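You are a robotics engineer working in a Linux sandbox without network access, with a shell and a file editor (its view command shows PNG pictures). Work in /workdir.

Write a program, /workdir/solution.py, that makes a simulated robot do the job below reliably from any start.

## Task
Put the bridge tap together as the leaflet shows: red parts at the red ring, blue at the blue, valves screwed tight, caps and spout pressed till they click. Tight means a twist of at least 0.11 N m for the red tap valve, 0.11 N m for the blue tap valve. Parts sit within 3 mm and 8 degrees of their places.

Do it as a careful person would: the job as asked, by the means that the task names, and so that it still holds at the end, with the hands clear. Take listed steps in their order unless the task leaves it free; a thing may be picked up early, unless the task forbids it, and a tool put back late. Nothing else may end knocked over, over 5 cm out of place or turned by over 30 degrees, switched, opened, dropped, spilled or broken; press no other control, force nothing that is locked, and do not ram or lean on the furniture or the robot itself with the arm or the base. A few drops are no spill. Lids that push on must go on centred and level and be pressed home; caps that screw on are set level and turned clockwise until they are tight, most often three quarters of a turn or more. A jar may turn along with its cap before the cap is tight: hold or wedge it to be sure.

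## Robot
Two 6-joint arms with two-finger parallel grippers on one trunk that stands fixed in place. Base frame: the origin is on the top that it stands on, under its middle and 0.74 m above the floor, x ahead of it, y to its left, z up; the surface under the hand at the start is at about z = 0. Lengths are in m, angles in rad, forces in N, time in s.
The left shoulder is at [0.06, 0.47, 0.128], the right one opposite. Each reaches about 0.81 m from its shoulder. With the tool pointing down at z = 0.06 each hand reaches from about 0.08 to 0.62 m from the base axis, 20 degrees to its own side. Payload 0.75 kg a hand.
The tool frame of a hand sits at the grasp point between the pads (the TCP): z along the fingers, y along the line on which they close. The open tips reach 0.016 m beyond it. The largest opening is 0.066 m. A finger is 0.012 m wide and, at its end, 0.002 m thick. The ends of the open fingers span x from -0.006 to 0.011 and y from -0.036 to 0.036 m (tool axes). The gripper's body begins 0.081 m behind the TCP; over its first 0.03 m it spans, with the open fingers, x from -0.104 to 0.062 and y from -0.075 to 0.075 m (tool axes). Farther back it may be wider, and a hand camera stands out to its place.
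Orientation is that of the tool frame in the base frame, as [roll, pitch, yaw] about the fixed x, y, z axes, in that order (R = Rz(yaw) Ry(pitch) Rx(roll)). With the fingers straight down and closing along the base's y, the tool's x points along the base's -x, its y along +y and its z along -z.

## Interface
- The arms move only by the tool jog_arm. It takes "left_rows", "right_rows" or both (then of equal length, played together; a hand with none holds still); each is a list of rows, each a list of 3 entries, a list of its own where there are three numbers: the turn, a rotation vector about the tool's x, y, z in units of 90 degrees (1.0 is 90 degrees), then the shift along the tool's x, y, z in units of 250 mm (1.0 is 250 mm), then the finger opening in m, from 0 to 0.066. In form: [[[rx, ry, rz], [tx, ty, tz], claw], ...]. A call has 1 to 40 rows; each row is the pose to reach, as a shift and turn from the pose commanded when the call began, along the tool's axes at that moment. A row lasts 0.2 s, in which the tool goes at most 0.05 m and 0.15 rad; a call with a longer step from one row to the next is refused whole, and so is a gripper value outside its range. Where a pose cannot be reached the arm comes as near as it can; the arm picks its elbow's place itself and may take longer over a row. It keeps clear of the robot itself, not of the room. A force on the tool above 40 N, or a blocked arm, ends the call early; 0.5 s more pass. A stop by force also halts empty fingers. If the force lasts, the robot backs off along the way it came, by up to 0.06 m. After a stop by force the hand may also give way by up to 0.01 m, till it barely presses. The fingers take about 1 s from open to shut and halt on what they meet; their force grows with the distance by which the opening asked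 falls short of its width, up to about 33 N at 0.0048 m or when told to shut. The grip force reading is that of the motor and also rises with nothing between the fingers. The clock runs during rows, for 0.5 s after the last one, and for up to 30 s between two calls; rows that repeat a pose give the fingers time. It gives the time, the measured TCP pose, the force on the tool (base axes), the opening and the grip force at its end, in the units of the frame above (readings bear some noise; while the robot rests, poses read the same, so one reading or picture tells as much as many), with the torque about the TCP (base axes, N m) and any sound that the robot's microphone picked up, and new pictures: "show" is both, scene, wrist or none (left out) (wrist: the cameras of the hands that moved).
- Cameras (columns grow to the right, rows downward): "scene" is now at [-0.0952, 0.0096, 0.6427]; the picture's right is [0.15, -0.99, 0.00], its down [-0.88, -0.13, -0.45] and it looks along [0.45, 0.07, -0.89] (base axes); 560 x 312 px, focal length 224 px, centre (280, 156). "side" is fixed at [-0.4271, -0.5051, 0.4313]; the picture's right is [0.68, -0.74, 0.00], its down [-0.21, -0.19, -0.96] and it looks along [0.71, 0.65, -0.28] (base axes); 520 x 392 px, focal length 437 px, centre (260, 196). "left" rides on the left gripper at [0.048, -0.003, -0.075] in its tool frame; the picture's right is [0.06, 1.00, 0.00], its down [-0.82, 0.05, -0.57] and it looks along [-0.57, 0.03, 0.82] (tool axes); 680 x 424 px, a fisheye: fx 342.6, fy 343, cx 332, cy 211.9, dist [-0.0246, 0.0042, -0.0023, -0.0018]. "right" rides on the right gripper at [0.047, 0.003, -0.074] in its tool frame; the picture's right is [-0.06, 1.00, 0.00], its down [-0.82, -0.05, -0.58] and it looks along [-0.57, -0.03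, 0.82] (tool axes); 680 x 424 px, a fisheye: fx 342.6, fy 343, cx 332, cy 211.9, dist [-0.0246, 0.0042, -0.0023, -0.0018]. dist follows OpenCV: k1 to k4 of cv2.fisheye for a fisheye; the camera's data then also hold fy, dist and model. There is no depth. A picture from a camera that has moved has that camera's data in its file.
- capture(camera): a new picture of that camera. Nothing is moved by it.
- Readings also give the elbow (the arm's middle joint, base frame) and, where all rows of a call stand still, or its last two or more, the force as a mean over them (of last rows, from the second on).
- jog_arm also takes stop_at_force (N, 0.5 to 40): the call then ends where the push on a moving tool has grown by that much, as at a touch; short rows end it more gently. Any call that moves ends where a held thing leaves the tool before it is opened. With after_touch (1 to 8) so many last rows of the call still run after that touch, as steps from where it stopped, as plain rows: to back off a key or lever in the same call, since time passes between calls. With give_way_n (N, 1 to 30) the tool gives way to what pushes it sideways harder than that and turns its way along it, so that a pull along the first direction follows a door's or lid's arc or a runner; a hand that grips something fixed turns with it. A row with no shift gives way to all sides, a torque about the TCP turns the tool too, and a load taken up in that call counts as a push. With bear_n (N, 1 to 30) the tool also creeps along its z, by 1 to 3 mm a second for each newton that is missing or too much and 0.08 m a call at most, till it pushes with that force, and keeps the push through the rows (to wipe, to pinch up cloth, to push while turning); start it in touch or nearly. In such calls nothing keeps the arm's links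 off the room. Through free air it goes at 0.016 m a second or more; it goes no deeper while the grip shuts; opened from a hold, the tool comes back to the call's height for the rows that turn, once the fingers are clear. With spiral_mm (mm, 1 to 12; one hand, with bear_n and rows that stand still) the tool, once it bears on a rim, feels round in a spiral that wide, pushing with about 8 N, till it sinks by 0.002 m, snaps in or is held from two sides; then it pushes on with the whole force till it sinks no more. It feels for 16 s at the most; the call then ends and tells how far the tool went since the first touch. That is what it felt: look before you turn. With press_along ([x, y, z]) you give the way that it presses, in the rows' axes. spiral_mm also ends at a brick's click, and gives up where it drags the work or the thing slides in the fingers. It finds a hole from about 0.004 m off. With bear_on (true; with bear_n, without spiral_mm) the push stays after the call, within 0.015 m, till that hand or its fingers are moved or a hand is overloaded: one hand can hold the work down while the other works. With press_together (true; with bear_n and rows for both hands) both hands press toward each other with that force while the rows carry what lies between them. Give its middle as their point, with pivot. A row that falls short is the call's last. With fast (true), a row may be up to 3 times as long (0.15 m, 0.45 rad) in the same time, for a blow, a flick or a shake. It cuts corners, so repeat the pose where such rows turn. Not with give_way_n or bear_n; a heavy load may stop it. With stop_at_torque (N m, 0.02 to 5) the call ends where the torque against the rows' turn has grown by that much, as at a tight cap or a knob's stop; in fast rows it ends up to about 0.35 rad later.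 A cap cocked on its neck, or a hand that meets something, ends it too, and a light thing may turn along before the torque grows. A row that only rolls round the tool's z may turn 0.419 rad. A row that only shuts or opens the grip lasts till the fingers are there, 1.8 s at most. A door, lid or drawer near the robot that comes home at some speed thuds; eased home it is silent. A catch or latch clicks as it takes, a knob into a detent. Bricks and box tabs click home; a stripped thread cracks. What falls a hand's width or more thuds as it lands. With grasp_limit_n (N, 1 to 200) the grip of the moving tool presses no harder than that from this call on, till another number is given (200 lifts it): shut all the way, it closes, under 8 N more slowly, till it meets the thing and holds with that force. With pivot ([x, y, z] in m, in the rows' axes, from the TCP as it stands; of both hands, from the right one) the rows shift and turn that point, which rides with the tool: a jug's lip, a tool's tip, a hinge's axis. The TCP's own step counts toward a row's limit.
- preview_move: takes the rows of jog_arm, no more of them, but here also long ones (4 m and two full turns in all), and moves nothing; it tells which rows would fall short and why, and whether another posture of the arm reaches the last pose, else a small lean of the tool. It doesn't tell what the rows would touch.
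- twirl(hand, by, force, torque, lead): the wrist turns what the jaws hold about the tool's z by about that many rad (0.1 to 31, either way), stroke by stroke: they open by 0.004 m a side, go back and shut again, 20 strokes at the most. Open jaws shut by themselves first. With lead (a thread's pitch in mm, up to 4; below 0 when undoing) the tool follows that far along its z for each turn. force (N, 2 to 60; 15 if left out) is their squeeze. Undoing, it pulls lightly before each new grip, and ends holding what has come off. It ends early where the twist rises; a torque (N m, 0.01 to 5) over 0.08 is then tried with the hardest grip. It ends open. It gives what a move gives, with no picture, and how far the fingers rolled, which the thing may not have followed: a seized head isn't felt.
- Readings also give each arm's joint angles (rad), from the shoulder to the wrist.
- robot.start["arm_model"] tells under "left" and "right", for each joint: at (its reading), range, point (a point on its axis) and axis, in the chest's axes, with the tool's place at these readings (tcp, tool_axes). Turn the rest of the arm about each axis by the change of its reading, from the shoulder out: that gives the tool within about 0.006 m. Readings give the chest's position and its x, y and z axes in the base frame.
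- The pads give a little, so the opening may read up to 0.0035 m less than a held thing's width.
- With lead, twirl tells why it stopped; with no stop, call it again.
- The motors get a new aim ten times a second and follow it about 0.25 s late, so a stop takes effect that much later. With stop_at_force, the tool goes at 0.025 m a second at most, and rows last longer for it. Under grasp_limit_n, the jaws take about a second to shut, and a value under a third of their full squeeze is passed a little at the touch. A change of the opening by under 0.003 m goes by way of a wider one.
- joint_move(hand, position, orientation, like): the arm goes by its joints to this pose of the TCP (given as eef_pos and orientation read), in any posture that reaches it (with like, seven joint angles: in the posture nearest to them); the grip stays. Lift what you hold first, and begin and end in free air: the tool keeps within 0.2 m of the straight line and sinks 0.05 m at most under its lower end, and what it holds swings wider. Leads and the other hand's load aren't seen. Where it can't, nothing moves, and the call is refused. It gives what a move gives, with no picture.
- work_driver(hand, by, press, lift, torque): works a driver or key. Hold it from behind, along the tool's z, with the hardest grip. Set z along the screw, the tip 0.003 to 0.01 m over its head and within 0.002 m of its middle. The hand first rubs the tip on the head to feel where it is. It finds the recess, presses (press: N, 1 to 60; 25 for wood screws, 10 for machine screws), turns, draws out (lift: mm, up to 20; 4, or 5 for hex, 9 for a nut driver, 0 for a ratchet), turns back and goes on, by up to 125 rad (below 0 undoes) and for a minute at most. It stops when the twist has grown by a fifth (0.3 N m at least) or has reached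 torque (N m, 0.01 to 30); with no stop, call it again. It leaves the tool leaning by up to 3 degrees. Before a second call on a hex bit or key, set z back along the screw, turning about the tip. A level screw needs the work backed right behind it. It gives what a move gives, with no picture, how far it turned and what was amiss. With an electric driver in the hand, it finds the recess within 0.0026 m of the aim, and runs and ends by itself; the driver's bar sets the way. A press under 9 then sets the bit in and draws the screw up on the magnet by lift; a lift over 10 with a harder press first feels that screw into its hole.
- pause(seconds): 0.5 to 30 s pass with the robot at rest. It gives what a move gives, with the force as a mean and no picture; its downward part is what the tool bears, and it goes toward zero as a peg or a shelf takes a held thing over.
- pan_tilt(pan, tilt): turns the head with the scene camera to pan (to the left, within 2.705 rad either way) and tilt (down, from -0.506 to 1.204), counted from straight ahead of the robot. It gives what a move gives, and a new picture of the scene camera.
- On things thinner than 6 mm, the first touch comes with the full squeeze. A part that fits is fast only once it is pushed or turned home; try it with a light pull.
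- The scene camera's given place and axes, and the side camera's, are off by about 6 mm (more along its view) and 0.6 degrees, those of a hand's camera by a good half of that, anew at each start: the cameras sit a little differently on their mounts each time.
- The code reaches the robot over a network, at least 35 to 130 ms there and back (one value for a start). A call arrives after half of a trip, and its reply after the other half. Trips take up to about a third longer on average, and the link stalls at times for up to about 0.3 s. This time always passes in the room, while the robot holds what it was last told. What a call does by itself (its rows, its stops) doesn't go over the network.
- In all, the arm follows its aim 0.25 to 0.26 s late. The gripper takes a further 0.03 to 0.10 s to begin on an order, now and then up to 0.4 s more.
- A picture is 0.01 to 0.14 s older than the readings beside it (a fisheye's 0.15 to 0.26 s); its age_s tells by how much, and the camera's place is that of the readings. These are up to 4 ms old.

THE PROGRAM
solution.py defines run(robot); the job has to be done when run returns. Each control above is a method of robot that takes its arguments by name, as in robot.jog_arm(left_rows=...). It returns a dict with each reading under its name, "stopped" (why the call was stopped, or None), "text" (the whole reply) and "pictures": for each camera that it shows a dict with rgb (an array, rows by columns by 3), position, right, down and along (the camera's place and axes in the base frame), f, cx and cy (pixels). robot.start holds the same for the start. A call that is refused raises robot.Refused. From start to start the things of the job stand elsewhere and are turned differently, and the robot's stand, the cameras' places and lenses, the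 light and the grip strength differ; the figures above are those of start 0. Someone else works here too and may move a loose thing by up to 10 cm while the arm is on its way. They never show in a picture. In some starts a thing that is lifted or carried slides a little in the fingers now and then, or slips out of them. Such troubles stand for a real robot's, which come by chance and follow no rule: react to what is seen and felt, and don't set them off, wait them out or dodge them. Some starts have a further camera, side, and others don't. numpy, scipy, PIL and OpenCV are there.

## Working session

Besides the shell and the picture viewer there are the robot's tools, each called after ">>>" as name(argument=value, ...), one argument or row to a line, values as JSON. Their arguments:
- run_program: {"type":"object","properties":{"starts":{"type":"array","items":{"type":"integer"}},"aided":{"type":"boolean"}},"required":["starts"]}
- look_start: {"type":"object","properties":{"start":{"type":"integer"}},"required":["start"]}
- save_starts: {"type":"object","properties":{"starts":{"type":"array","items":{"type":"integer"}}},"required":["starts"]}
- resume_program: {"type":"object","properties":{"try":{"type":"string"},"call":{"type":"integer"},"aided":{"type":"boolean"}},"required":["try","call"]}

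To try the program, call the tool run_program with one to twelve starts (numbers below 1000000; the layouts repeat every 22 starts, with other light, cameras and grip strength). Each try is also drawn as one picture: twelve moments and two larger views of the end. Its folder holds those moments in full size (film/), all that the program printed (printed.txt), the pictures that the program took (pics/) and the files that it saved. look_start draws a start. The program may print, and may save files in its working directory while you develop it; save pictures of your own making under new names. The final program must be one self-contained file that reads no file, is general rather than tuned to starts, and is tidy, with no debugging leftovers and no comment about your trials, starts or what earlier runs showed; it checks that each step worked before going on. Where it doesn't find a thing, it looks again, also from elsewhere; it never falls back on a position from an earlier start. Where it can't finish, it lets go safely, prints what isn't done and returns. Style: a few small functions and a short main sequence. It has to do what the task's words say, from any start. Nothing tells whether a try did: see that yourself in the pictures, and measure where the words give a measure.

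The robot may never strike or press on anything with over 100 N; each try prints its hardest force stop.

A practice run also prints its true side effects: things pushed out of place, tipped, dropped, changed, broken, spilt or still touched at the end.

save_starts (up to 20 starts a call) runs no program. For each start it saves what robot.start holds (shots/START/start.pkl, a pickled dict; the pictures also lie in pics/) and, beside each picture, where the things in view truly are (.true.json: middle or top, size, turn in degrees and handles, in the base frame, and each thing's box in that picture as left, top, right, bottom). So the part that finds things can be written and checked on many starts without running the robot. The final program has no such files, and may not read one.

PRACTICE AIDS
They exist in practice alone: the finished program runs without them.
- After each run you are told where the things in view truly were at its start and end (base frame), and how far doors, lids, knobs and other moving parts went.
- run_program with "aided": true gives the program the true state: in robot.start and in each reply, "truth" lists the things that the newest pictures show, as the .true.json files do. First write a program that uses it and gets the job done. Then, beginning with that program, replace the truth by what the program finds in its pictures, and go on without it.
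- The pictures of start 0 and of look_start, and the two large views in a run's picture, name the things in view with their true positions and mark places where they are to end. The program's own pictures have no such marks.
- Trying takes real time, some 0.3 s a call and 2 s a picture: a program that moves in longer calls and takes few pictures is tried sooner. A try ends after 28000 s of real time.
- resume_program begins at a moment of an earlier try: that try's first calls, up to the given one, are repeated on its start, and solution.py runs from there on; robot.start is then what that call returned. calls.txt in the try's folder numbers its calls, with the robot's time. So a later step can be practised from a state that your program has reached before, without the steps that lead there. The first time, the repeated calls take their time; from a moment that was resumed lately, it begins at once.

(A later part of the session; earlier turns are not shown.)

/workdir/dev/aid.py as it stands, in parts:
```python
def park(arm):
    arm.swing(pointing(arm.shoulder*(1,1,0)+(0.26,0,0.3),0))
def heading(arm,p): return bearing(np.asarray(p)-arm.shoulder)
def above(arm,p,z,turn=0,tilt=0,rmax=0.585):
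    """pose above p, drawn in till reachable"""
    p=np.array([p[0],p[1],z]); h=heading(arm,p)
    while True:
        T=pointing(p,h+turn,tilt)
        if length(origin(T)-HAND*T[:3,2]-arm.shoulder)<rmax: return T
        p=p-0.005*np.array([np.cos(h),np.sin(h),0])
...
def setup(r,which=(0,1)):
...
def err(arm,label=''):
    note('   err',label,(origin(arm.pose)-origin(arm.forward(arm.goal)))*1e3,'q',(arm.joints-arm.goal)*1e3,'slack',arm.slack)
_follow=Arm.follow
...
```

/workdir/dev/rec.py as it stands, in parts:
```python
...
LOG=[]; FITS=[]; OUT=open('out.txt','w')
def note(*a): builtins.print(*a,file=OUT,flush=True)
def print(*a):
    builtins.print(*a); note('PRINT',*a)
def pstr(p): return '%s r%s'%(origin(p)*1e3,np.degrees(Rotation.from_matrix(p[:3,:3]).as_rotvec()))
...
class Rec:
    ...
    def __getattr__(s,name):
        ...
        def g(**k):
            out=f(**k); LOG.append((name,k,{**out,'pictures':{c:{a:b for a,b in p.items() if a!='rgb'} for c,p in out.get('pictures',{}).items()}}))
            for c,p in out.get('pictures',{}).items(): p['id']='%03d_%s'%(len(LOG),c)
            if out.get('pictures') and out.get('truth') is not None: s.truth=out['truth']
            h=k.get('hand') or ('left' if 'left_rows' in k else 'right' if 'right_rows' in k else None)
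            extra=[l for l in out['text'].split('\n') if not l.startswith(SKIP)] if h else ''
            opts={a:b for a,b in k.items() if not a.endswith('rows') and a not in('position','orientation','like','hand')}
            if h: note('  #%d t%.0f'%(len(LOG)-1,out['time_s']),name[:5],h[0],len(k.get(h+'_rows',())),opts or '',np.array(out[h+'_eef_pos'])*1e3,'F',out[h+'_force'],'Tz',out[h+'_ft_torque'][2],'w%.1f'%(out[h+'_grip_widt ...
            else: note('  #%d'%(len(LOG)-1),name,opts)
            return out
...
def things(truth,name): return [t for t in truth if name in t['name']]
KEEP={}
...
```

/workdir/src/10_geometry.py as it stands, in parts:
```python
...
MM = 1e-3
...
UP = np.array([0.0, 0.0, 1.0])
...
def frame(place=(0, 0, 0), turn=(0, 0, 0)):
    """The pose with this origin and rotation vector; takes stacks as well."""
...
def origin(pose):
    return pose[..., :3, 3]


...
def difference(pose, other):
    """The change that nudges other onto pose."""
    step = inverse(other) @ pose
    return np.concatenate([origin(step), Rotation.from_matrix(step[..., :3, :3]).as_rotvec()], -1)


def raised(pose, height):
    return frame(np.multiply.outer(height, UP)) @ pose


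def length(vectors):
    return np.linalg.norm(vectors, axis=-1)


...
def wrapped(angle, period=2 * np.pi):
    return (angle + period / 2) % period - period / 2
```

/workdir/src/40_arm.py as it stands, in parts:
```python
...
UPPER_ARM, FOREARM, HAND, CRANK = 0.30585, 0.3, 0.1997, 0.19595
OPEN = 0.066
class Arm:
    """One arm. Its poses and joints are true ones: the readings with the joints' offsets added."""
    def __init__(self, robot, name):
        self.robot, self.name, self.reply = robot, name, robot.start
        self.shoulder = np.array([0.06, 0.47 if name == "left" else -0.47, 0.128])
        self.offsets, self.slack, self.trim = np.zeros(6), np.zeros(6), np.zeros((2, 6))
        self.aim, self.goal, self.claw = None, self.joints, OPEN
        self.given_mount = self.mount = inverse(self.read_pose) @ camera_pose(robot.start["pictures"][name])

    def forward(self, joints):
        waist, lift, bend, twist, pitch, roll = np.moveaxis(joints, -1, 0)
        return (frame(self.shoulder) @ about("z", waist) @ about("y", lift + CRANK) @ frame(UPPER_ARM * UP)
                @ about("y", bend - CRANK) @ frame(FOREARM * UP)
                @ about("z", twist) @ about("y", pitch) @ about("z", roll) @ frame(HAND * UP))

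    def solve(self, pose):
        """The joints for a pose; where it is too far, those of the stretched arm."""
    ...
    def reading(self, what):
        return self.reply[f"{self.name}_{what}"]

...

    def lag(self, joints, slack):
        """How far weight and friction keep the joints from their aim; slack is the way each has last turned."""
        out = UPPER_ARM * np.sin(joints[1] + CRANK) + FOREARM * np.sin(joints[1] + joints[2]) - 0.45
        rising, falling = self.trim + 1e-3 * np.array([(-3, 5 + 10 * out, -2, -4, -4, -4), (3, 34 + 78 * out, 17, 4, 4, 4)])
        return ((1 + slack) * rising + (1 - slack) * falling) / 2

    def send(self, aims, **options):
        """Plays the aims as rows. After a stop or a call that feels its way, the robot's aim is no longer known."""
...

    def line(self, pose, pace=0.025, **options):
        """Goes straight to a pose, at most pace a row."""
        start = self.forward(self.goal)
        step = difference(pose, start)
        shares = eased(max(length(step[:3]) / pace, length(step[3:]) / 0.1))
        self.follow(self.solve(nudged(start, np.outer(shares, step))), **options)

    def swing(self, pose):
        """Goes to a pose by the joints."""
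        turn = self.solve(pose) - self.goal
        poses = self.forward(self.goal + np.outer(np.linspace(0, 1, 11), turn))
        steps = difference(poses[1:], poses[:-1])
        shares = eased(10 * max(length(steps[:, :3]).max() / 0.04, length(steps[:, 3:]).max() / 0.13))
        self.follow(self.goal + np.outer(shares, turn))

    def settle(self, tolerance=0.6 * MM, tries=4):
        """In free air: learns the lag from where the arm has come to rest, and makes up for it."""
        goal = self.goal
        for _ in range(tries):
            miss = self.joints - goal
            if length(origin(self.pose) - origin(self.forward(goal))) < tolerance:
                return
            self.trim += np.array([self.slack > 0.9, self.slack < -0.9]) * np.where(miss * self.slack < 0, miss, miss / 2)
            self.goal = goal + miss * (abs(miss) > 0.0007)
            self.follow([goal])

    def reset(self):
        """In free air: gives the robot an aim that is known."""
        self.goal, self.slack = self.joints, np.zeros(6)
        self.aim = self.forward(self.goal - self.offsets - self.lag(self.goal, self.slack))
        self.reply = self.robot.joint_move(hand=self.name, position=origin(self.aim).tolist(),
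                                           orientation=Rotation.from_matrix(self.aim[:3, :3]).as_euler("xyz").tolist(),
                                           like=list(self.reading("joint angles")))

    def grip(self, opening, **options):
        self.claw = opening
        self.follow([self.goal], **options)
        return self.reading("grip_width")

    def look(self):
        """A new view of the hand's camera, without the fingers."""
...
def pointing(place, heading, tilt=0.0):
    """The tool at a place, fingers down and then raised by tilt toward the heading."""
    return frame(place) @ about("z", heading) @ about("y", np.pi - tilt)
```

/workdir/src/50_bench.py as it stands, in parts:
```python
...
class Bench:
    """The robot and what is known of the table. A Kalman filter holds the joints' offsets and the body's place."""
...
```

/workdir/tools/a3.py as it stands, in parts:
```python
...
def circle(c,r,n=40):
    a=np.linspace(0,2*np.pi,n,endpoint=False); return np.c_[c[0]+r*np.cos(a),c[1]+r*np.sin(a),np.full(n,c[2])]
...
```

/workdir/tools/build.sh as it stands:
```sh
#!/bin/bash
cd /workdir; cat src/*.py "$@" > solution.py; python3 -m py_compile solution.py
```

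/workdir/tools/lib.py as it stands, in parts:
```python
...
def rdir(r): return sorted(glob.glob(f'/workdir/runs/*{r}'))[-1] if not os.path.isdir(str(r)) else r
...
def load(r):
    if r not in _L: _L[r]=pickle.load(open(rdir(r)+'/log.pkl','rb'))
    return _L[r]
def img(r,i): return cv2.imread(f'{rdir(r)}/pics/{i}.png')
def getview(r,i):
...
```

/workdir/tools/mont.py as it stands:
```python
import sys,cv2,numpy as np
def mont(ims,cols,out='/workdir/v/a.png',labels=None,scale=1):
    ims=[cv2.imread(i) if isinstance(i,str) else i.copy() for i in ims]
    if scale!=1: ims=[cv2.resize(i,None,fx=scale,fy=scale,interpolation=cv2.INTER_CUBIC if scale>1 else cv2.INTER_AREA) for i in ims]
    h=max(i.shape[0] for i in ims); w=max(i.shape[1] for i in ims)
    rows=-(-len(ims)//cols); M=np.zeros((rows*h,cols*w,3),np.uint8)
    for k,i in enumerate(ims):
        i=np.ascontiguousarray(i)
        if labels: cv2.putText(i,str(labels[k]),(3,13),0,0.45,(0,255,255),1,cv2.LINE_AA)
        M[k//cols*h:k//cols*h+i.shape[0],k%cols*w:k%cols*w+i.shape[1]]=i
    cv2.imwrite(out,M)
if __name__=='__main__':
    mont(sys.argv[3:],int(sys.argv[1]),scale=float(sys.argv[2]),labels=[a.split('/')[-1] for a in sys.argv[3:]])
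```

```bash
cd /workdir && cut -c1-200 runs/007_start0/out.txt | grep -v capture; python3 tools/mont.py 3 0.75 $(ls runs/007_start0/pics/*.png | tail -6)
```

```text
  #1 t1 joint l 0  [328.8 298.6 326.4] F [5.9, -3.8, 5.3] Tz 0.06 w65.9 0.0 
  #2 t3 jog_a l 8  [327.9 298.6 301.1] F [7.3, -5.3, 6.0] Tz 0.05 w65.9 0.0 
   err  [-0.9 -0.   1.1] q [ 0.7 -3.  -0.5 -3.7  1.5  4.9] slack [-0.5 -1.   1.   0.2 -1.   1. ]
  #3 t5 jog_a l 8  [317.5 470.1 301. ] F [6.2, -0.7, 4.1] Tz -0.02 w65.9 0.2 
   err  [-2.5  0.1  1. ] q [-0.1 -4.7  0.8  0.6  7.9  3.7] slack [ 1.  -1.   1.   0.2  1.   1. ]
   fit fingers 005_left q0.66 [-1.7 -1.6  1.7] r[ 0.2 -0.1 -0.1] chg [-1.7 -1.6  1.7] [ 0.2 -0.1 -0.1] sd [0.1 0.1 0.1] [0.2 0.2 0.2]
  #5 t6 joint r 0  [288.1 -23.7 227.6] F [8.5, 17.4, 9.0] Tz -0.02 w65.9 0.1 
  #6 t10 jog_a r 12  [264.9 -70.2 300.1] F [6.2, 11.1, 3.6] Tz -0.04 w65.9 0.0 
   err  [-0.4 -2.   0.1] q [ 0.5 -5.4  8.5 -3.9  1.9 -0.4] slack [-1.  -1.   1.   0.1  1.  -1. ]
  #7 t13 jog_a r 16  [ 319.5 -471.   300.8] F [9.1, 0.5, 7.3] Tz 0.0 w65.9 0.0 
   err  [-0.5 -1.   0.8] q [-5.1 -2.9 -0.1  1.7  0.1 -5.1] slack [-1.  -1.   1.   0.1 -1.  -1. ]
   fit fingers 009_right q0.81 [-8.8  0.   4.9] r[ 0.  -0.1 -0. ] chg [-8.8  0.   4.9] [ 0.  -0.1 -0. ] sd [0.1 0.1 0.1] [0.2 0.2 0.2]
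  #10 t18 jog_a r 20  [134.8 -11.  280.9] F [-3.1, -19.2, -11.2] Tz 0.08 w65.9 0.2 
   err  [-0.7  0.1  0.9] q [ 1.2 -3.6  2.8  0.6 -4.2 -1.4] slack [ 1.   1.  -1.   0.1  1.  -1. ]
  #11 t20 jog_a r 6  [142.2  37.4 197.4] F [-1.3, -9.0, -0.7] Tz -0.02 w65.9 0.0 
   err  [-1.4 -0.8 -2.6] q [ 2.6  4.   1.9 -0.6  5.1 -1.3] slack [ 1.   1.   1.   0.1 -1.  -1. ]
   fit body 013_right q0.58 [151.   39.4  -4.2] r[ -2.2  -1.7 -86.1] chg [-4.9 -6.3  3.9] [ 0.1  2.5 -0.9] sd [1.2 1.4 0.6] [0.2 0.2 0.2]
  #13 t23 jog_a r 9  [ 122.  -102.6  165. ] F [2.4, 11.5, 2.8] Tz -0.04 w65.9 0.1 
   err  [-0.3 -0.   0.5] q [ 1.9  3.  -6.4 -2.6 10.   0.2] slack [ 1.  -1.   1.   0.1 -1.  -1. ]
   fit body 015_right q0.54 [150.7  56.9   1.9] r[  0.8   0.4 -86.8] chg [-1.4  0.2  1.9] [ 0.3  0.8 -0.2] sd [0.6 0.4 0.4] [0.2 0.2 0.2]
   off [0.26, -0.45, -0.02, 0.07, -1.56, 0.88] body [150.2  52.9 -86.8]
  #15 t27 jog_a r 13  [144.7  46.4 156.4] F [-3.1, -19.7, -5.2] Tz -0.05 w65.9 0.1 
   err  [-3.  -1.   0.6] q [  5.1 -10.9  17.4   0.7  -9.2   0.3] slack [ 1.   1.  -1.   0.1  1.  -1. ]
   fit body 017_right q0.56 [150.7  52.6   0.2] r[ -0.2  -0.2 -86.8] chg [0.4 0.5 0.2] [-0.  -0.3 -0. ] sd [0.2 0.3 0.3] [0.2 0.2 0.1]
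   off [0.27, -0.49, 0.08, 0.09, -1.72, 1.01] body [150.3  53.2 -86.9]
  #17 t33 jog_a r 22  [145.8  48.6 156. ] F [-2.5, -9.4, -2.6] Tz 0.01 w65.9 0.1 
   err  [-2.1  1.5 -0. ] q [  4.1   8.8 -15.6   0.7   8.9   0.8] slack [ 1.   1.  -1.   0.1  1.   1. ]
   fit body 019_right q0.59 [150.1  54.   -0. ] r[  0.3  -0.4 -86.8] chg [-0.9 -0.2 -0. ] [ 0.4 -0.1  0.1] sd [0.2 0.3 0.3] [0.2 0.2 0.1]
   off [0.22, -0.45, -0.0, 0.21, -1.66, 0.78] body [149.9  53.6 -86.7]
  #19 t36 jog_a r 13  [136.3 -16.  279. ] F [1.9, 8.9, 0.3] Tz 0.01 w65.9 0.0 
   err  [-0.8  0.1  2.5] q [ 2.9 -2.5 -4.9 -2.8  0.6  2.4] slack [ 1.  -1.  -1.   0.1  1.  -1. ]
  #20 t41 jog_a r 20  [ 315.  -472.3  298.6] F [7.4, -0.1, 3.7] Tz -0.02 w65.9 0.1 
   err  [-0.5 -0.6  0.5] q [-3.3 -3.8  1.6  1.3 -1.6 -6.8] slack [-1.  -1.   1.   0.1 -1.  -1. ]
  #21 t45 jog_a l 18  [151.1  53.2 282.1] F [-2.2, 7.3, -3.6] Tz -0.01 w65.9 0.0 
   err  [ 1.2 -0.4  2.1] q [  3.2   5.  -14.7  -1.7   9.6   7.3] slack [-1.   1.  -1.   0.2  1.   1. ]
  #22 t47 jog_a l 6  [150.7  54.8 200.1] F [3.2, -14.5, 4.8] Tz 0.0 w65.9 0.0 
   err  [0.8 1.2 0.1] q [ 3.6 -5.1  6.9 -2.6 -3.8  5.2] slack [-1.  -1.   1.   0.2 -1.   1. ]
   fit body 024_left q0.55 [123.7  52.5  -0.4] r[ -4.1   2.8 -87.5] chg [4.4 5.2 1.8] [ 4.5 -0.   0.8] sd [1.4 1.5 0.8] [0.2 0.3 0.2]
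  #24 t50 jog_a l 8  [107.4 202.  166.5] F [2.2, -7.4, 2.6] Tz -0.06 w65.9 0.1 
   err  [-0.3  0.2 -0.3] q [-1.3  2.2 -1.5  0.9  3.7  3.5] slack [-1.  -1.   1.   0.2 -1.   1. ]
   fit body 026_left q0.53 [149.9  50.9   2.4] r[ -0.2   0.1 -86.8] chg [ 3.  -0.6  2.4] [-0.2 -0.1  0. ] sd [0.4 0.3 0.3] [0.2 0.2 0.1]
   off [-0.73, 0.28, -0.54, 4.5, 0.29, -1.65] body [149.4  54.2 -86.7]
  #26 t54 jog_a l 13  [138.6  52.7 160.6] F [-2.7, 11.0, -3.5] Tz 0.02 w65.9 0.0 
   err  [-1.3  0.   0.8] q [-4.  -3.8  2.8  2.2 -2.7 -1.6] slack [-1.   1.  -1.   0.2  1.  -1. ]
   fit body 028_left q0.55 [150.1  52.5  -2.1] r[ -0.4  -0.6 -86.9] chg [ 1.7  0.6 -2.1] [ 0.1 -0.6 -0.2] sd [0.2 0.3 0.3] [0.2 0.2 0.1]
   off [-0.85, 0.26, -0.74, 4.53, 0.72, -1.87] body [148.9  54.4 -86.6]
  #28 t59 jog_a l 22  [139.9  51.4 159.3] F [-2.9, 11.1, -3.3] Tz 0.01 w65.9 0.0 
   err  [-0.9 -0.8  0.6] q [-3.3  3.7 -7.4  2.   6.9  1.3] slack [-1.   1.  -1.   0.2  1.   1. ]
   fit body 030_left q0.55 [149.3  56.   -1.5] r[ -0.4   0.4 -86.5] chg [-1.6  0.6 -1.5] [-0.5  0.   0.1] sd [0.3 0.3 0.4] [0.2 0.2 0.1]
   off [-1.12, 0.15, -0.66, 4.65, 0.72, -2.22] body [147.9  54.9 -86.6]
  #30 t63 jog_a l 13  [141.8  50.4 278.5] F [-4.0, 13.3, -7.2] Tz 0.01 w65.9 0.0 
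   err  [-1.1 -0.9  0.2] q [-4.2  1.6 -3.   2.7 -0.1  2.9] slack [-1.   1.  -1.   0.2  1.  -1. ]
  #31 t66 jog_a l 11  [317.8 250.3 197.7] F [9.3, -7.7, 2.9] Tz -0.04 w65.9 0.0 
   err  [-0.2 -0.3 -0.3] q [-2.3  1.5 -0.7  2.   1.  -4.2] slack [ 1.  -1.   1.   0.2 -1.  -1. ]
  #32 t68 jog_a l 6  [320.7 251.4 126.6] F [1.0, -0.8, 4.7] Tz -0.08 w65.9 0.1 
   err  [ 0.9  1.  -0.6] q [ 3.7  1.1  0.7  0.6 -1.4 -0.6] slack [ 1.   1.   1.   0.2 -1.  -1. ]
  #33 t69 jog_a l 1  [319.7 250.6 127.7] F [2.4, -2.6, -3.1] Tz 0.01 w65.9 0.0 
   err  [-0.1  0.2  0.6] q [-0.6 -2.4  0.9  1.7 -0.4 -4.3] slack [-1.  -1.  -0.5  0.2  1.  -1. ]
  #35 t71 jog_a l 6  [320.7 251.7  57. ] F [1.8, -1.3, 4.3] Tz 0.0 w65.9 0.0 
   err  [ 0.3 -0.3 -0.4] q [-0.9  3.2 -2.8  1.5  1.9 -5.3] slack [-1.   1.   1.   0.2 -1.  -1. ]
  #37 t72 jog_a l 1  [320.2 252.3  55.5] F [2.1, -2.4, 3.3] Tz -0.03 w23.8 32.9 
   err  [-0.3  0.2 -1.9] q [-0.5  2.7  3.9  1.1 -6.2 -4. ] slack [-1.   1.   1.   0.2 -1.  -1. ]
[{'name': 'blue tap valve', 'centre': [0.321, 0.255, 0.05], 'size': [0.022, 0.025, 0.082], 'yaw': 71.0, 'tilt': 2, 'foot_top_z': [0.009, 0.091]}]
  #39 t75 jog_a l 7  [318.6 250.2 158.1] F [2.0, -0.5, -7.3] Tz -0.04 w23.8 32.6 
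   err  [-1.   0.3  1. ] q [-2.3 -3.7  0.8  2.1  3.3 -4.9] slack [-1.  -1.  -1.   0.2  1.  -1. ]
  #40 t75 jog_a l 1  [319.5 248.8 158.3] F [-5.6, 4.7, -1.2] Tz -0.04 w23.8 33.3 
   err  [-0.2 -1.1  1.2] q [-1.5 -4.4  1.2 -2.4 -5.2 -2.3] slack [ 1.  1. -1. -1. -1.  1.]
  #41 t76 jog_a l 1  [320.4 250.1 157.4] F [-7.7, 4.0, -5.3] Tz 0.02 w23.8 33.1 
   err  [0.7 0.2 0.3] q [ 3.1 -1.   0.3 -2.4 -2.6 11.2] slack [ 1.  1. -1.  1.  1.  1.]
  #42 t77 jog_a l 1  [320.5 249.9 157.7] F [-5.6, 5.5, -5.0] Tz 0.03 w23.8 33.4 
   err  [0.9 0.  0.6] q [ 0.4  5.5 -8.6  2.3  9.2  4.3] slack [-1.  1. -1.  1.  1. -1.]
  #43 t78 jog_a l 1  [317.4 250.2 157. ] F [9.1, -5.3, 1.8] Tz -0.09 w23.8 32.7 
   err  [-2.2  0.3 -0.1] q [-3.3 -2.8  3.6  0.1  4.2 -9.5] slack [-1. -1.  1. -1. -1. -1.]
[{'name': 'blue tap valve', 'centre': [0.32, 0.255, 0.151], 'size': [0.022, 0.025, 0.082], 'yaw': 71.0, 'tilt': 2, 'foot_top_z': [0.11, 0.192]}]
  #45 t80 jog_a l 8  [324.6  74.2 198.4] F [-8.0, 13.1, -6.9] Tz 0.01 w23.8 33.2 
   err  [ 0.  -1.5 -0. ] q [-0.6  4.9 -7.6 -2.8  2.3 -5.3] slack [-1.  1. -1. -1.  1. -1.]
  #46 t84 jog_a r 17  [265.8 -61.2 276.8] F [-5.5, -12.0, -6.1] Tz 0.04 w65.9 0.1 
   err  [0.2 0.1 0.1] q [ -1.8   7.9 -13.5   3.3  11.5  -4.4] slack [ 1.   1.  -1.   0.1  1.  -1. ]
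  #47 t87 jog_a r 10  [286.4 -14.8 149.9] F [5.2, 12.2, -0.1] Tz 0.05 w65.9 0.0 ['the left wrist leant on something, up to 11 N']
   err  [-1.6  0.7 -1.5] q [ 3.3  3.  -2.9  0.7  7.7 -1.5] slack [ 1.  -1.   1.   0.1 -1.  -1. ]
[{'name': 'blue tap valve', 'centre': [0.328, 0.075, 0.192], 'size': [0.022, 0.025, 0.082], 'yaw': 55.0, 'tilt': 2, 'foot_top_z': [0.151, 0.233]}]
  #49 t89 jog_a r 5  [303.2  21.5 140.5] F [-5.3, -10.5, 1.3] Tz -0.04 w65.9 0.1 
   err  [-2.6  0.9 -0.4] q [  4.   -0.4   1.   23.5   0.9 -31.1] slack [ 1.   1.  -1.   0.1 -1.  -1. ]
[{'name': 'blue tap valve', 'centre': [0.328, 0.075, 0.192], 'size': [0.022, 0.025, 0.082], 'yaw': 55.0, 'tilt': 2, 'foot_top_z': [0.151, 0.233]}]
  #51 t92 jog_a r 13  [306.4  25.7 110.9] F [0.9, 1.5, 5.9] Tz 0.03 w65.9 0.0 
   err  [-1.2 -0.  -0.3] q [ -9.3  -1.9  -0.2 -79.6  -6.8  98.6] slack [ 1.  1.  1.  1.  1. -1.]
[{'name': 'blue tap valve', 'centre': [0.328, 0.075, 0.192], 'size': [0.022, 0.025, 0.082], 'yaw': 55.0, 'tilt': 2, 'foot_top_z': [0.151, 0.233]}]
cpu 5.114547844
```

View /workdir/v/a.png

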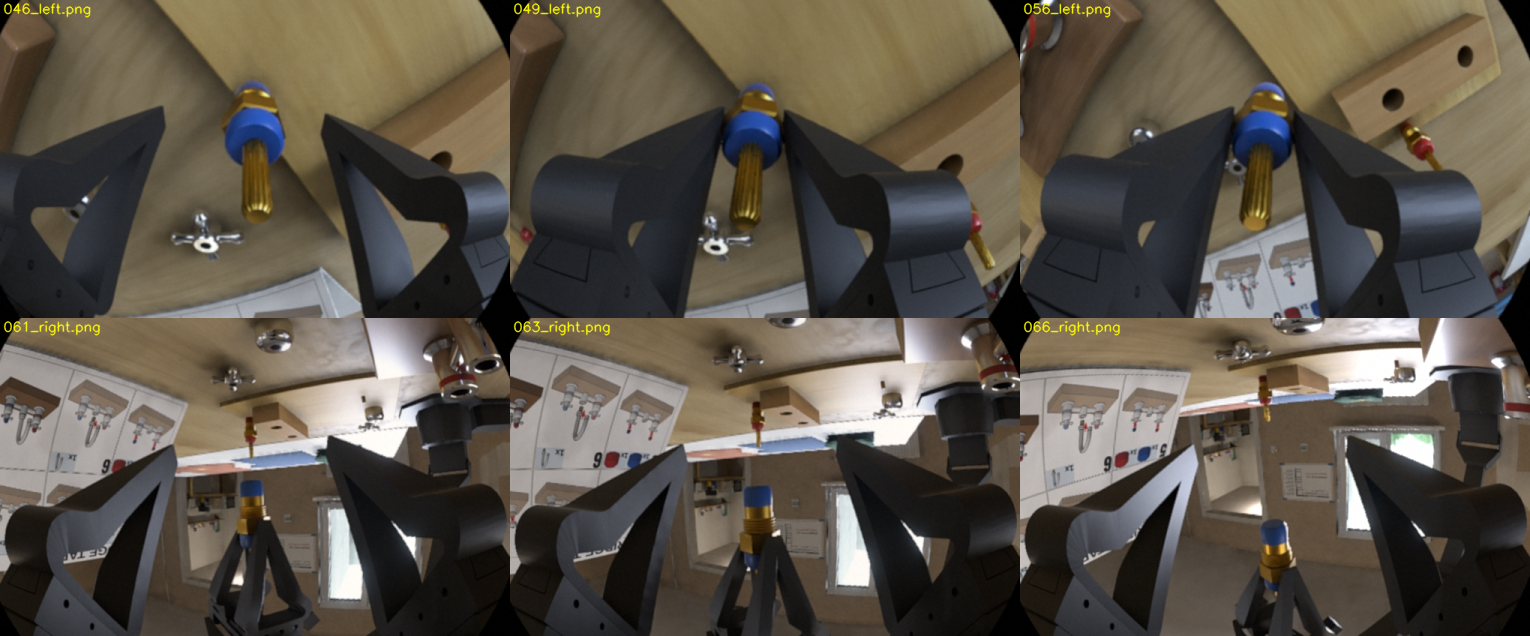

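```bash
cd /workdir && python3 - <<'E'
s=open('dev/rec.py').read()
s=s.replace("p['id']='%03d_%s'%(len(LOG),c)","NPIC[c]=NPIC.get(c,0)+1; p['id']='%s%d'%(c[0].upper(),NPIC[c])").replace("LOG=[];","NPIC={}; LOG=[];")
s=s.replace("else: note('  #%d'%(len(LOG)-1),name,opts)","else: note('  #%d'%(len(LOG)-1),name,[p['id'] for p in out.get('pictures',{}).values()],opts if name!='capture' else '')")
open('dev/rec.py','w').write(s)
s=open('tools/lib.py').read()
s=s.replace("def img(r,i): return cv2.imread(f'{rdir(r)}/pics/{i}.png')","def img(r,i): return cv2.imread(sorted(glob.glob(f'{rdir(r)}/pics/*_'+dict(L='left',R='right',S='scene')[i[0]]+'.png'),key=lambda f:int(f.split('/')[-1].split('_')[0]))[int(i[1:])])")
open('tools/lib.py','w').write(s)
E
cat > tools/pics.py <<'E'
from lib import *
r=sys.argv[1]; sc=float(sys.argv[2]); ids=sys.argv[3:]
mont([img(r,i) for i in ids],min(len(ids),int(1540/(680*sc))),labels=ids,scale=sc)
E
cat > dev/e6.py <<'E'

def main(r):
    B=Bench(r); L,R=B.arms
    for arm in B.arms:
        arm.reset(); arm.swing(above(arm,origin(arm.pose),0.3)); park(arm)
    P=np.array([0.25,0.03,0.17]); L.swing(above(L,P,0.28)); L.swing(pointing(P,heading(L,P),0.2))
    q=L.solve(L.aim); D=[]
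    def do(q,tag):
        L.send([L.forward(q)]); D.append((tag,q.copy(),L.joints,L.reply['time_s'],L.reading('force')))
    for _ in range(4): do(q,'rest')
    for j in range(6):
        k=(2,6,4,2,2,2)[j]
        for d in [k]*8+[0,0,0]+[-k]*12+[0,0,0]+[k]*4:
            q[j]+=d*1e-3; do(q,j)
    KEEP['D']=D
E
tools/build.sh dev/rec.py dev/aid.py dev/e6.py
```

```text
(no output)
```

>>> run_program(
  starts=[0],
  aided=true,
)

```text
start 0: the program ran to its end; ended at 172 s after 192 calls; force stops 0; side effects: none; picture: runs/008_start0/film.png
truly, at the start (base frame, m): bridge tap body middle [0.146, 0.053, 0.047], turned -87.0 degrees; valve shroud middle [0.224, 0.405, 0.022], turned -171.0 degrees; cross head middle [0.395, 0.165, 0.01], turned -121.0 degrees; valve shroud middle [0.309, 0.101, 0.013], turned 78.0 degrees; cross head middle [0.239, 0.546, 0.01], turned 67.0 degrees; red tap valve middle [0.463, 0.338, 0.05], turned 130.0 degrees; red index cap middle [0.273, -0.093, 0.008], turned 113.0 degrees; blue tap valve middle [0.324, 0.258, 0.05], turned 72.0 degrees; blue index cap middle [0.346, -0.204, 0.017], turned 106.0 degrees; swan neck spout middle [0.325, -0.292, 0.102], turned -87.0 degrees; bridge tap parts board middle [0.325, 0.375, 0.021], turned -90.0 degrees; bridge tap parts board middle [0.281, -0.254, 0.05], turned -87.0 degrees; bridge tap leaflet middle [0.607, 0.0, 0.133], turned -90.0 degrees
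truly, at the end (base frame, m): bridge tap body middle [0.146, 0.053, 0.047], turned -87.0 degrees; valve shroud middle [0.224, 0.405, 0.022], turned -171.0 degrees; cross head middle [0.395, 0.165, 0.01], turned -121.0 degrees; valve shroud middle [0.309, 0.101, 0.013], turned 78.0 degrees; cross head middle [0.239, 0.546, 0.01], turned 67.0 degrees; red tap valve middle [0.463, 0.338, 0.05], turned 130.0 degrees; red index cap middle [0.273, -0.093, 0.008], turned 113.0 degrees; blue tap valve middle [0.324, 0.258, 0.05], turned 72.0 degrees; blue index cap middle [0.346, -0.204, 0.017], turned 106.0 degrees; swan neck spout middle [0.325, -0.292, 0.102], turned -87.0 degrees; bridge tap parts board middle [0.281, -0.254, 0.05], turned -87.0 degrees; brown spares box left lid wing middle [0.439, -0.609, 0.002], turned to 0.0 degrees (shut 90.0, open 0.0); bridge tap leaflet middle [0.607, 0.0, 0.133], turned -90.0 degrees; brown spares box tuck flap middle [0.56, -0.518, 0.002], turned to -0.0 degrees (shut 90.0, open 0.0); bridge tap parts board middle [0.325, 0.375, 0.021], turned -90.0 degrees; brown spares box left back ear middle [0.425, -0.708, 0.002], turned to 0.0 degrees (shut 90.0, open 0.0)
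truly, parts that move: brown spares box left lid wing turns from 90 (shut) to 0 (open) degrees: 0 at the start, 0 to 0 on the way, 0 at the end; brown spares box tuck flap turns from 90 (shut) to 0 (open) degrees: -0 at the start, -0 to -0 on the way, -0 at the end; brown spares box left back ear turns from 90 (shut) to 0 (open) degrees: 0 at the start, 0 to 0 on the way, 0 at the end; brown spares box lid turns from 90 (shut) to 0 (open) degrees: -0 at the start, -0 to -0 on the way, -0 at the end
```

```bash
cd /workdir && python3 - <<'E'
import sys; sys.path.insert(0,'/workdir/tools')
from lib import *
D=load('start0')['keep']['D']
qc=np.array([d[1] for d in D]); qm=np.array([d[2] for d in D])
im=np.full((900,1500,3),255,np.uint8)
for j in range(6):
    k=(4,1.5,2,4,4,4)[j]
    for y in range(-50,51,10): 
        if abs(y*k)<70: cv2.line(im,(0,int(75+150*j-y*k)),(1500,int(75+150*j-y*k)),(220,220,220),1)
    for Q,c in((qc,(255,0,0)),(qm,(0,0,255))):
        p=np.c_[np.arange(len(Q))*8+5,75+150*j-(Q[:,j]-qc[0,j])*1e3*k].astype(np.int32); cv2.polylines(im,[p],False,c,1)
        for u in p: cv2.circle(im,tuple(u),2,c,-1)
cv2.imwrite('v/a.png',im)
print([abs(np.exp(1j*qm[:,j]*4096).mean()).round(2) for j in range(6)])
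E
```

```text
Traceback (most recent call last):
  File "<stdin>", line 3, in <module>
  File "/workdir/tools/lib.py", line 9, in load
    if r not in _L: _L[r]=pickle.load(open(rdir(r)+'/log.pkl','rb'))
                                      ~~~~^^^^^^^^^^^^^^^^^^^^^^^^^
FileNotFoundError: [Errno 2] No such file or directory: 'start0/log.pkl'
```

View /workdir/v/a.png

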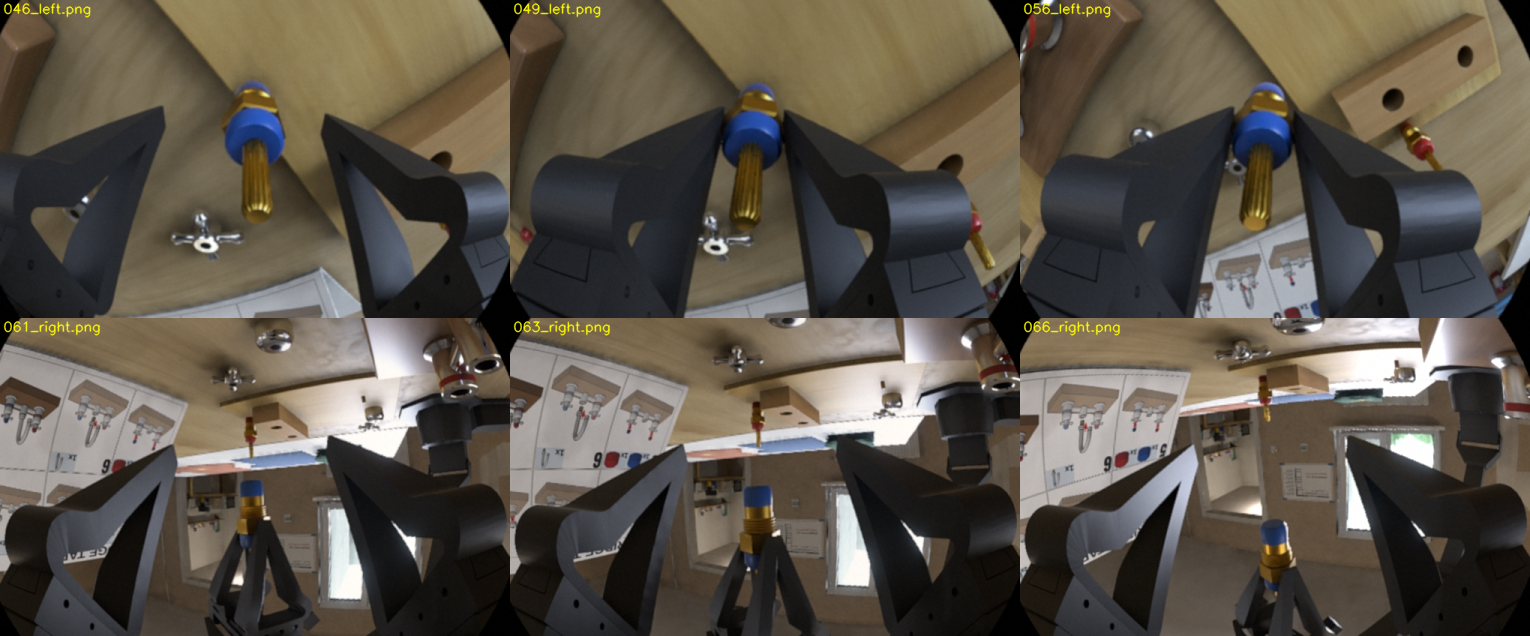

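```bash
cd /workdir && sed -i "s|^def rdir.*|def rdir(r): return sorted(glob.glob(f'/workdir/runs/{r}*' if '_' in str(r) else f'/workdir/runs/*_start{r}'))[-1] if not str(r).startswith(('runs','/')) else r|" tools/lib.py && cat > tools/b1.py <<'E'
from lib import *
D=load(sys.argv[1])['keep']['D']
qc=np.array([d[1] for d in D]); qm=np.array([d[2] for d in D])
im=np.full((900,1500,3),255,np.uint8)
for j in range(6):
    k=(4,1.5,2,4,4,4)[j]
    for y in range(-50,51,10): 
        if abs(y*k)<70: cv2.line(im,(0,int(75+150*j-y*k)),(1500,int(75+150*j-y*k)),(220,220,220),1)
    for Q,c in((qc,(255,0,0)),(qm,(0,0,255))):
        p=np.c_[np.arange(len(Q))*8+5,75+150*j-(Q[:,j]-qc[0,j])*1e3*k].astype(np.int32); cv2.polylines(im,[p],False,c,1)
        for u in p: cv2.circle(im,tuple(u),2,c,-1)
cv2.imwrite('v/a.png',im)
print([abs(np.exp(1j*qm[:,j]*4096).mean()).round(2) for j in range(6)])
E
python3 tools/b1.py 0
```

```text
[np.float64(0.24), np.float64(0.09), np.float64(0.01), np.float64(0.08), np.float64(0.09), np.float64(0.12)]
```

View /workdir/v/a.png

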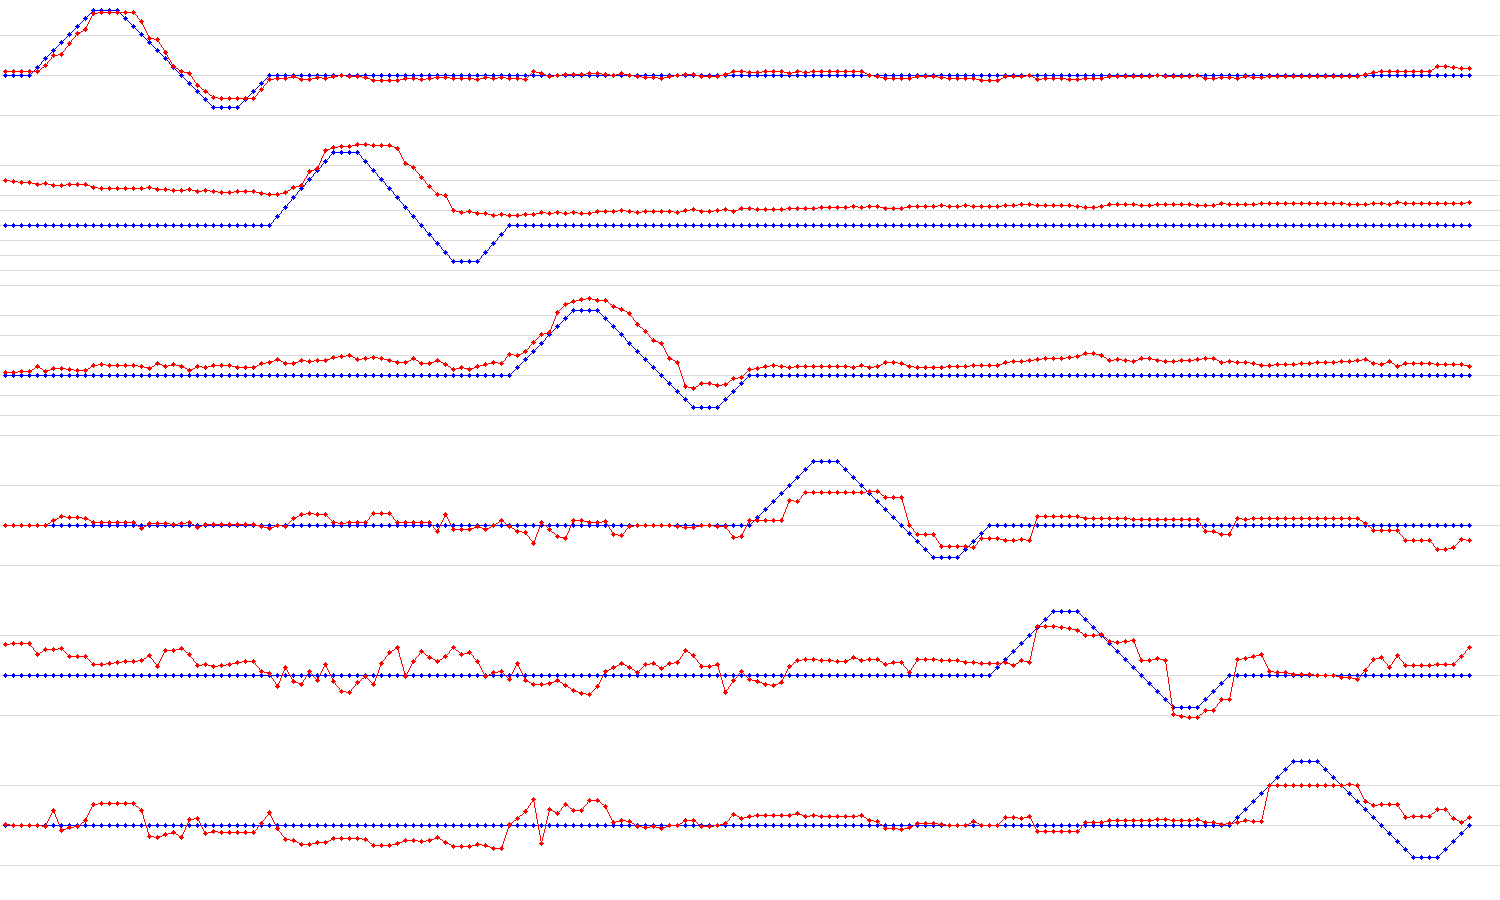

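```bash
cd /workdir && cat > tools/b2.py <<'E'
from lib import *
G=load(sys.argv[1]); D=G['keep']['D']
class R: start=G['log'][0][2]
a=Arm(R(),'left')
qc=np.array([d[1] for d in D]); qm=np.array([d[2] for d in D])
J=(origin(a.forward(qc[0]+1e-4*np.eye(6)[:3]))-origin(a.forward(qc[0]))).T/1e-4
f=lambda q:np.linalg.solve(J,(origin(a.forward(q))-origin(a.forward(qc[0]))).T).T
ec,em=f(qc),f(qm)
im=np.full((750,1500,3),255,np.uint8)
for j in range(3):
    k=(7,2.2,3.3)[j]
    for y in range(-50,51,10): 
        if abs(y*k)<120: cv2.line(im,(0,int(125+250*j-y*k)),(1500,int(125+250*j-y*k)),(220,220,220),1)
    for Q,c in((ec,(255,0,0)),(em,(0,0,255)),(em-ec,(0,150,0))):
        p=np.c_[np.arange(len(Q))*8+5,125+250*j-(Q[:,j])*1e3*k].astype(np.int32); cv2.polylines(im,[p],False,c,1)
        for u in p: cv2.circle(im,tuple(u),2,c,-1)
cv2.imwrite('v/a.png',im); print(J)
E
python3 tools/b2.py 0
```

```text
[[ 0.44  0.02 -0.09]
 [ 0.19 -0.05  0.2 ]
 [ 0.   -0.48 -0.35]]
```

View /workdir/v/a.png

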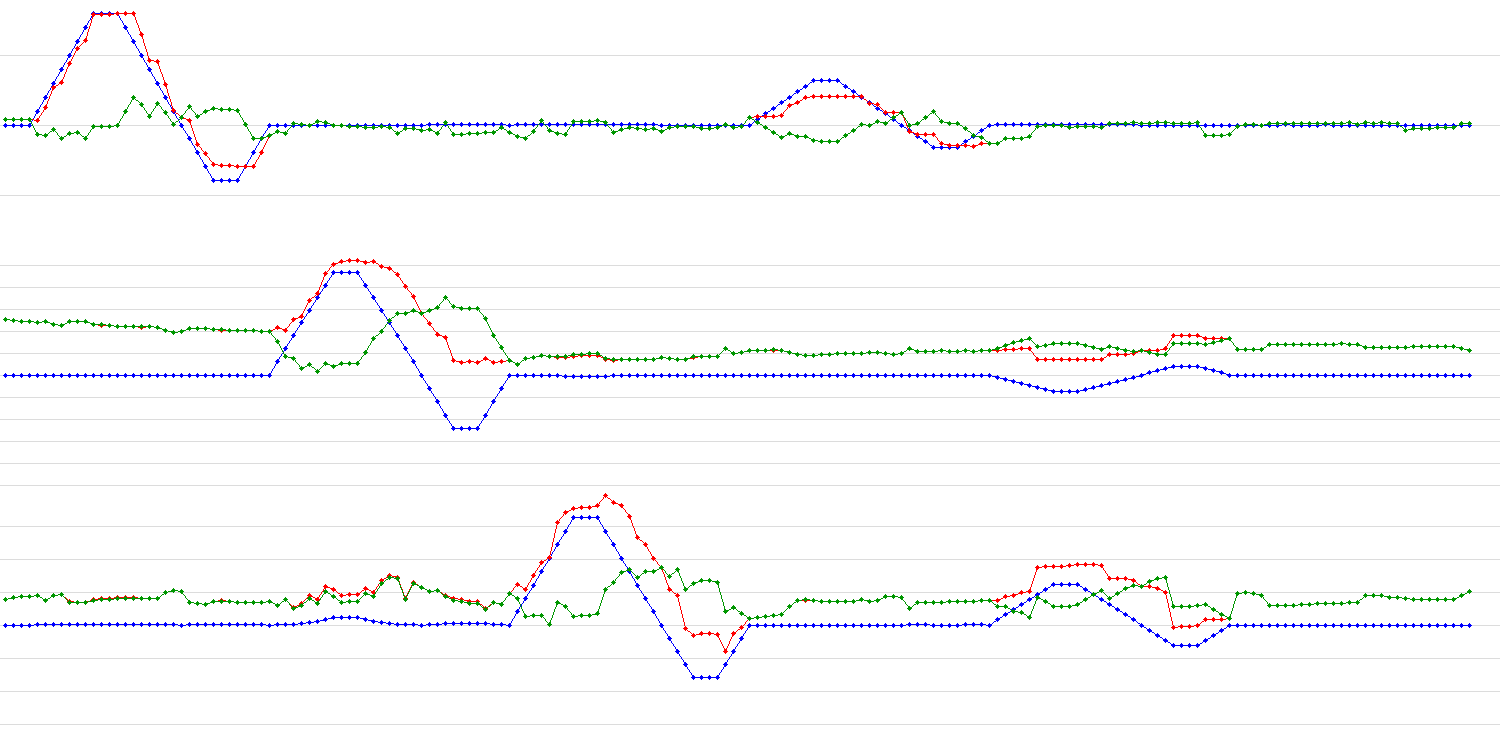

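```bash
cd /workdir && python3 - <<'E'
s=open('src/40_arm.py').read()
s=s.replace("np.zeros(6), np.zeros(6), np.zeros((2, 6))","np.zeros(6), np.zeros(3), np.zeros(3)")
a=s.index("    def lag("); b=s.index("    def line(")
s=s[:a]+'''    def aim_for(self, joints, slack):
        """What to ask for, so that weight and friction leave the arm there; slack is the way each big joint last turned."""
        out = UPPER_ARM * np.sin(joints[1] + CRANK) + FOREARM * np.sin(joints[1] + joints[2])
        lag = 1e-3 * (np.array([0, 43 * out, 8]) - slack * (1.2, 31 * out, 7))
        return frame(self.trim) @ self.forward(joints - self.offsets - np.r_[lag, 0, 0, 0])

    def send(self, aims, **options):
        """Plays the aims as rows."""
        rows = [[(step[3:] / (np.pi / 2)).tolist(), (step[:3] / 0.25).tolist(), float(self.claw)]
                for step in difference(np.array(aims), self.aim)]
        self.reply = self.robot.jog_arm(**{f"{self.name}_rows": rows}, **options)
        self.aim = aims[-1]

    def follow(self, path, **options):
        """Goes through joint values, a row each."""
        aims = []
        for joints in path:
            self.slack = np.clip(self.slack + (joints - self.goal)[:3] / 0.002, -1, 1)
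            self.goal = joints
            aims.append(self.aim_for(joints, self.slack))
        for first in range(0, len(aims), 40):
            self.send(aims[first:first + 40], **options)
            if self.reply["stopped"]:
                break

'''+s[b:]
a=s.index("    def settle("); b=s.index("        self.reply = self.robot.joint_move")
s=s[:a]+'''    def settle(self, tolerance=0.5 * MM):
        """In free air: makes up for what the tool has come to rest beside its goal."""
        for _ in range(6):
            miss = (origin(self.pose) - origin(self.forward(self.goal))) * (1, 1, 0)
            if length(miss) < tolerance:
                return
            self.trim = self.trim - 0.8 * miss
            self.follow([self.goal])

    def reset(self):
        """In free air: gives the robot an aim that is known."""
        self.goal, self.slack, self.trim = self.joints, np.zeros(3), np.zeros(3)
        self.aim = self.aim_for(self.goal, self.slack)
'''+s[b:]
s=s.replace("        turn = self.solve(pose) - self.goal\n","        turn, self.trim = self.solve(pose) - self.goal, np.zeros(3)\n")
open('src/40_arm.py','w').write(s)
s=open('dev/aid.py').read()
s=s.replace("""note('   err',label,(origin(arm.pose)-origin(arm.forward(arm.goal)))*1e3,'q',(arm.joints-arm.goal)*1e3,'slack',arm.slack)""","""note('      at',origin(arm.pose)*1e3,'err',label,(origin(arm.pose)-origin(arm.forward(arm.goal)))*1e3)""")
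open('dev/aid.py','w').write(s)
E
cat > dev/e7.py <<'E'

def show(r,B,A,O,name,z,k=0,turn=0):
    t=things(B.truth,name)[k]; c=np.array([*t['centre'][:2],t['foot_top_z'][0]]); note('==',t)
    h=heading(A,c)
    if 'head' in name: h+=wrapped(np.radians(t['yaw']+45)-h,np.pi/2)
    A.swing(above(A,c,0.22))
    G=pointing(c+z*UP,h)@frame([-0.002,0,0])
    A.swing(raised(G,0.08)); A.settle(); A.look()
    A.line(G); A.settle(); A.look()
    A.grip(0)
    A.line(raised(G,0.15)); A.look(); note(things(r.truth,name))
    P=np.array([0.33,0.08,0.24]); A.swing(pointing(P,heading(A,P)))
    h=heading(O,P); u=np.array([np.cos(h),np.sin(h),0])
    O.swing(pointing(P-0.2*u+0.05*UP,h,0.9))
    for d,z,tilt in ((0.03,0.195,0.96),):
        O.swing(pointing(P*(1,1,0)-0.1*u+z*UP,h,tilt))
        O.line(pointing(P*(1,1,0)-d*u+z*UP,h,tilt)); O.look(); note(things(r.truth,name)); note('tool',pstr(A.pose))
    A.swing(pointing(P,heading(A,P)+(-1 if A.name=='left' else 1))); O.look(); note(things(r.truth,name)); note('tool',pstr(A.pose))
    A.swing(pointing(P,heading(A,P)+(-1 if A.name=='left' else 1),1.1)); O.look()
    O.swing(pointing(P-0.2*u+0.05*UP,h,0.9)); park(O)
    A.swing(raised(G,0.15)); A.line(raised(G,0.001)); A.grip(OPEN); A.line(raised(G,0.15))
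def main(r):
    B=setup(r,(1,0)); L,R=B.arms
    show(r,B,L,R,'blue tap valve',0.075)
    show(r,B,L,R,'shroud',0.021)
    show(r,B,L,R,'head',0.02)
    park(L)
    show(r,B,R,L,'red index',0.02)
E
tools/build.sh dev/rec.py dev/aid.py dev/e7.py
```

```text
(no output)
```

>>> run_program(
  starts=[22],
  aided=true,
)

```text
start 22: the program ran to its end; ended at 260 s after 157 calls; force stops 3, the hardest at 49 N; side effects: none; picture: runs/009_start22/film.png
truly, at the start (base frame, m): bridge tap body middle [0.146, 0.053, 0.047], turned -87.0 degrees; valve shroud middle [0.224, 0.405, 0.022], turned -171.0 degrees; cross head middle [0.395, 0.165, 0.01], turned -121.0 degrees; valve shroud middle [0.309, 0.101, 0.013], turned 78.0 degrees; cross head middle [0.239, 0.546, 0.01], turned 67.0 degrees; red tap valve middle [0.463, 0.338, 0.05], turned 130.0 degrees; red index cap middle [0.273, -0.093, 0.008], turned 113.0 degrees; blue tap valve middle [0.324, 0.258, 0.05], turned 72.0 degrees; blue index cap middle [0.346, -0.204, 0.017], turned 106.0 degrees; swan neck spout middle [0.325, -0.292, 0.102], turned -87.0 degrees; bridge tap leaflet middle [0.607, 0.0, 0.133], turned -90.0 degrees; bridge tap parts board middle [0.281, -0.254, 0.05], turned -87.0 degrees; bridge tap parts board middle [0.325, 0.375, 0.021], turned -90.0 degrees
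truly, at the end (base frame, m): bridge tap body middle [0.146, 0.053, 0.047], turned -87.0 degrees; valve shroud middle [0.224, 0.403, 0.022], turned -167.0 degrees; cross head middle [0.335, 0.199, 0.01], turned -88.0 degrees; valve shroud middle [0.309, 0.101, 0.013], turned 78.0 degrees; cross head middle [0.239, 0.546, 0.01], turned 67.0 degrees; red tap valve middle [0.467, 0.333, 0.05], turned 131.0 degrees; red index cap middle [0.291, -0.149, 0.017], turned 113.0 degrees; blue tap valve middle [0.326, 0.249, 0.05], turned 70.0 degrees; blue index cap middle [0.345, -0.203, 0.017], turned 106.0 degrees; swan neck spout middle [0.324, -0.292, 0.102], turned -87.0 degrees; bridge tap parts board middle [0.28, -0.254, 0.05], turned -87.0 degrees; bridge tap leaflet middle [0.607, 0.0, 0.133], turned -90.0 degrees; bridge tap parts board middle [0.329, 0.369, 0.021], turned -89.0 degrees
truly, parts that move: brown spares box left lid wing turns from 90 (shut) to 0 (open) degrees: 0 at the start, 0 to 0 on the way, 0 at the end; brown spares box tuck flap turns from 90 (shut) to 0 (open) degrees: -0 at the start, -0 to -0 on the way, -0 at the end; brown spares box left back ear turns from 90 (shut) to 0 (open) degrees: 0 at the start, 0 to 0 on the way, 0 at the end; brown spares box lid turns from 90 (shut) to 0 (open) degrees: -0 at the start, -0 to -0 on the way, -0 at the end
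```

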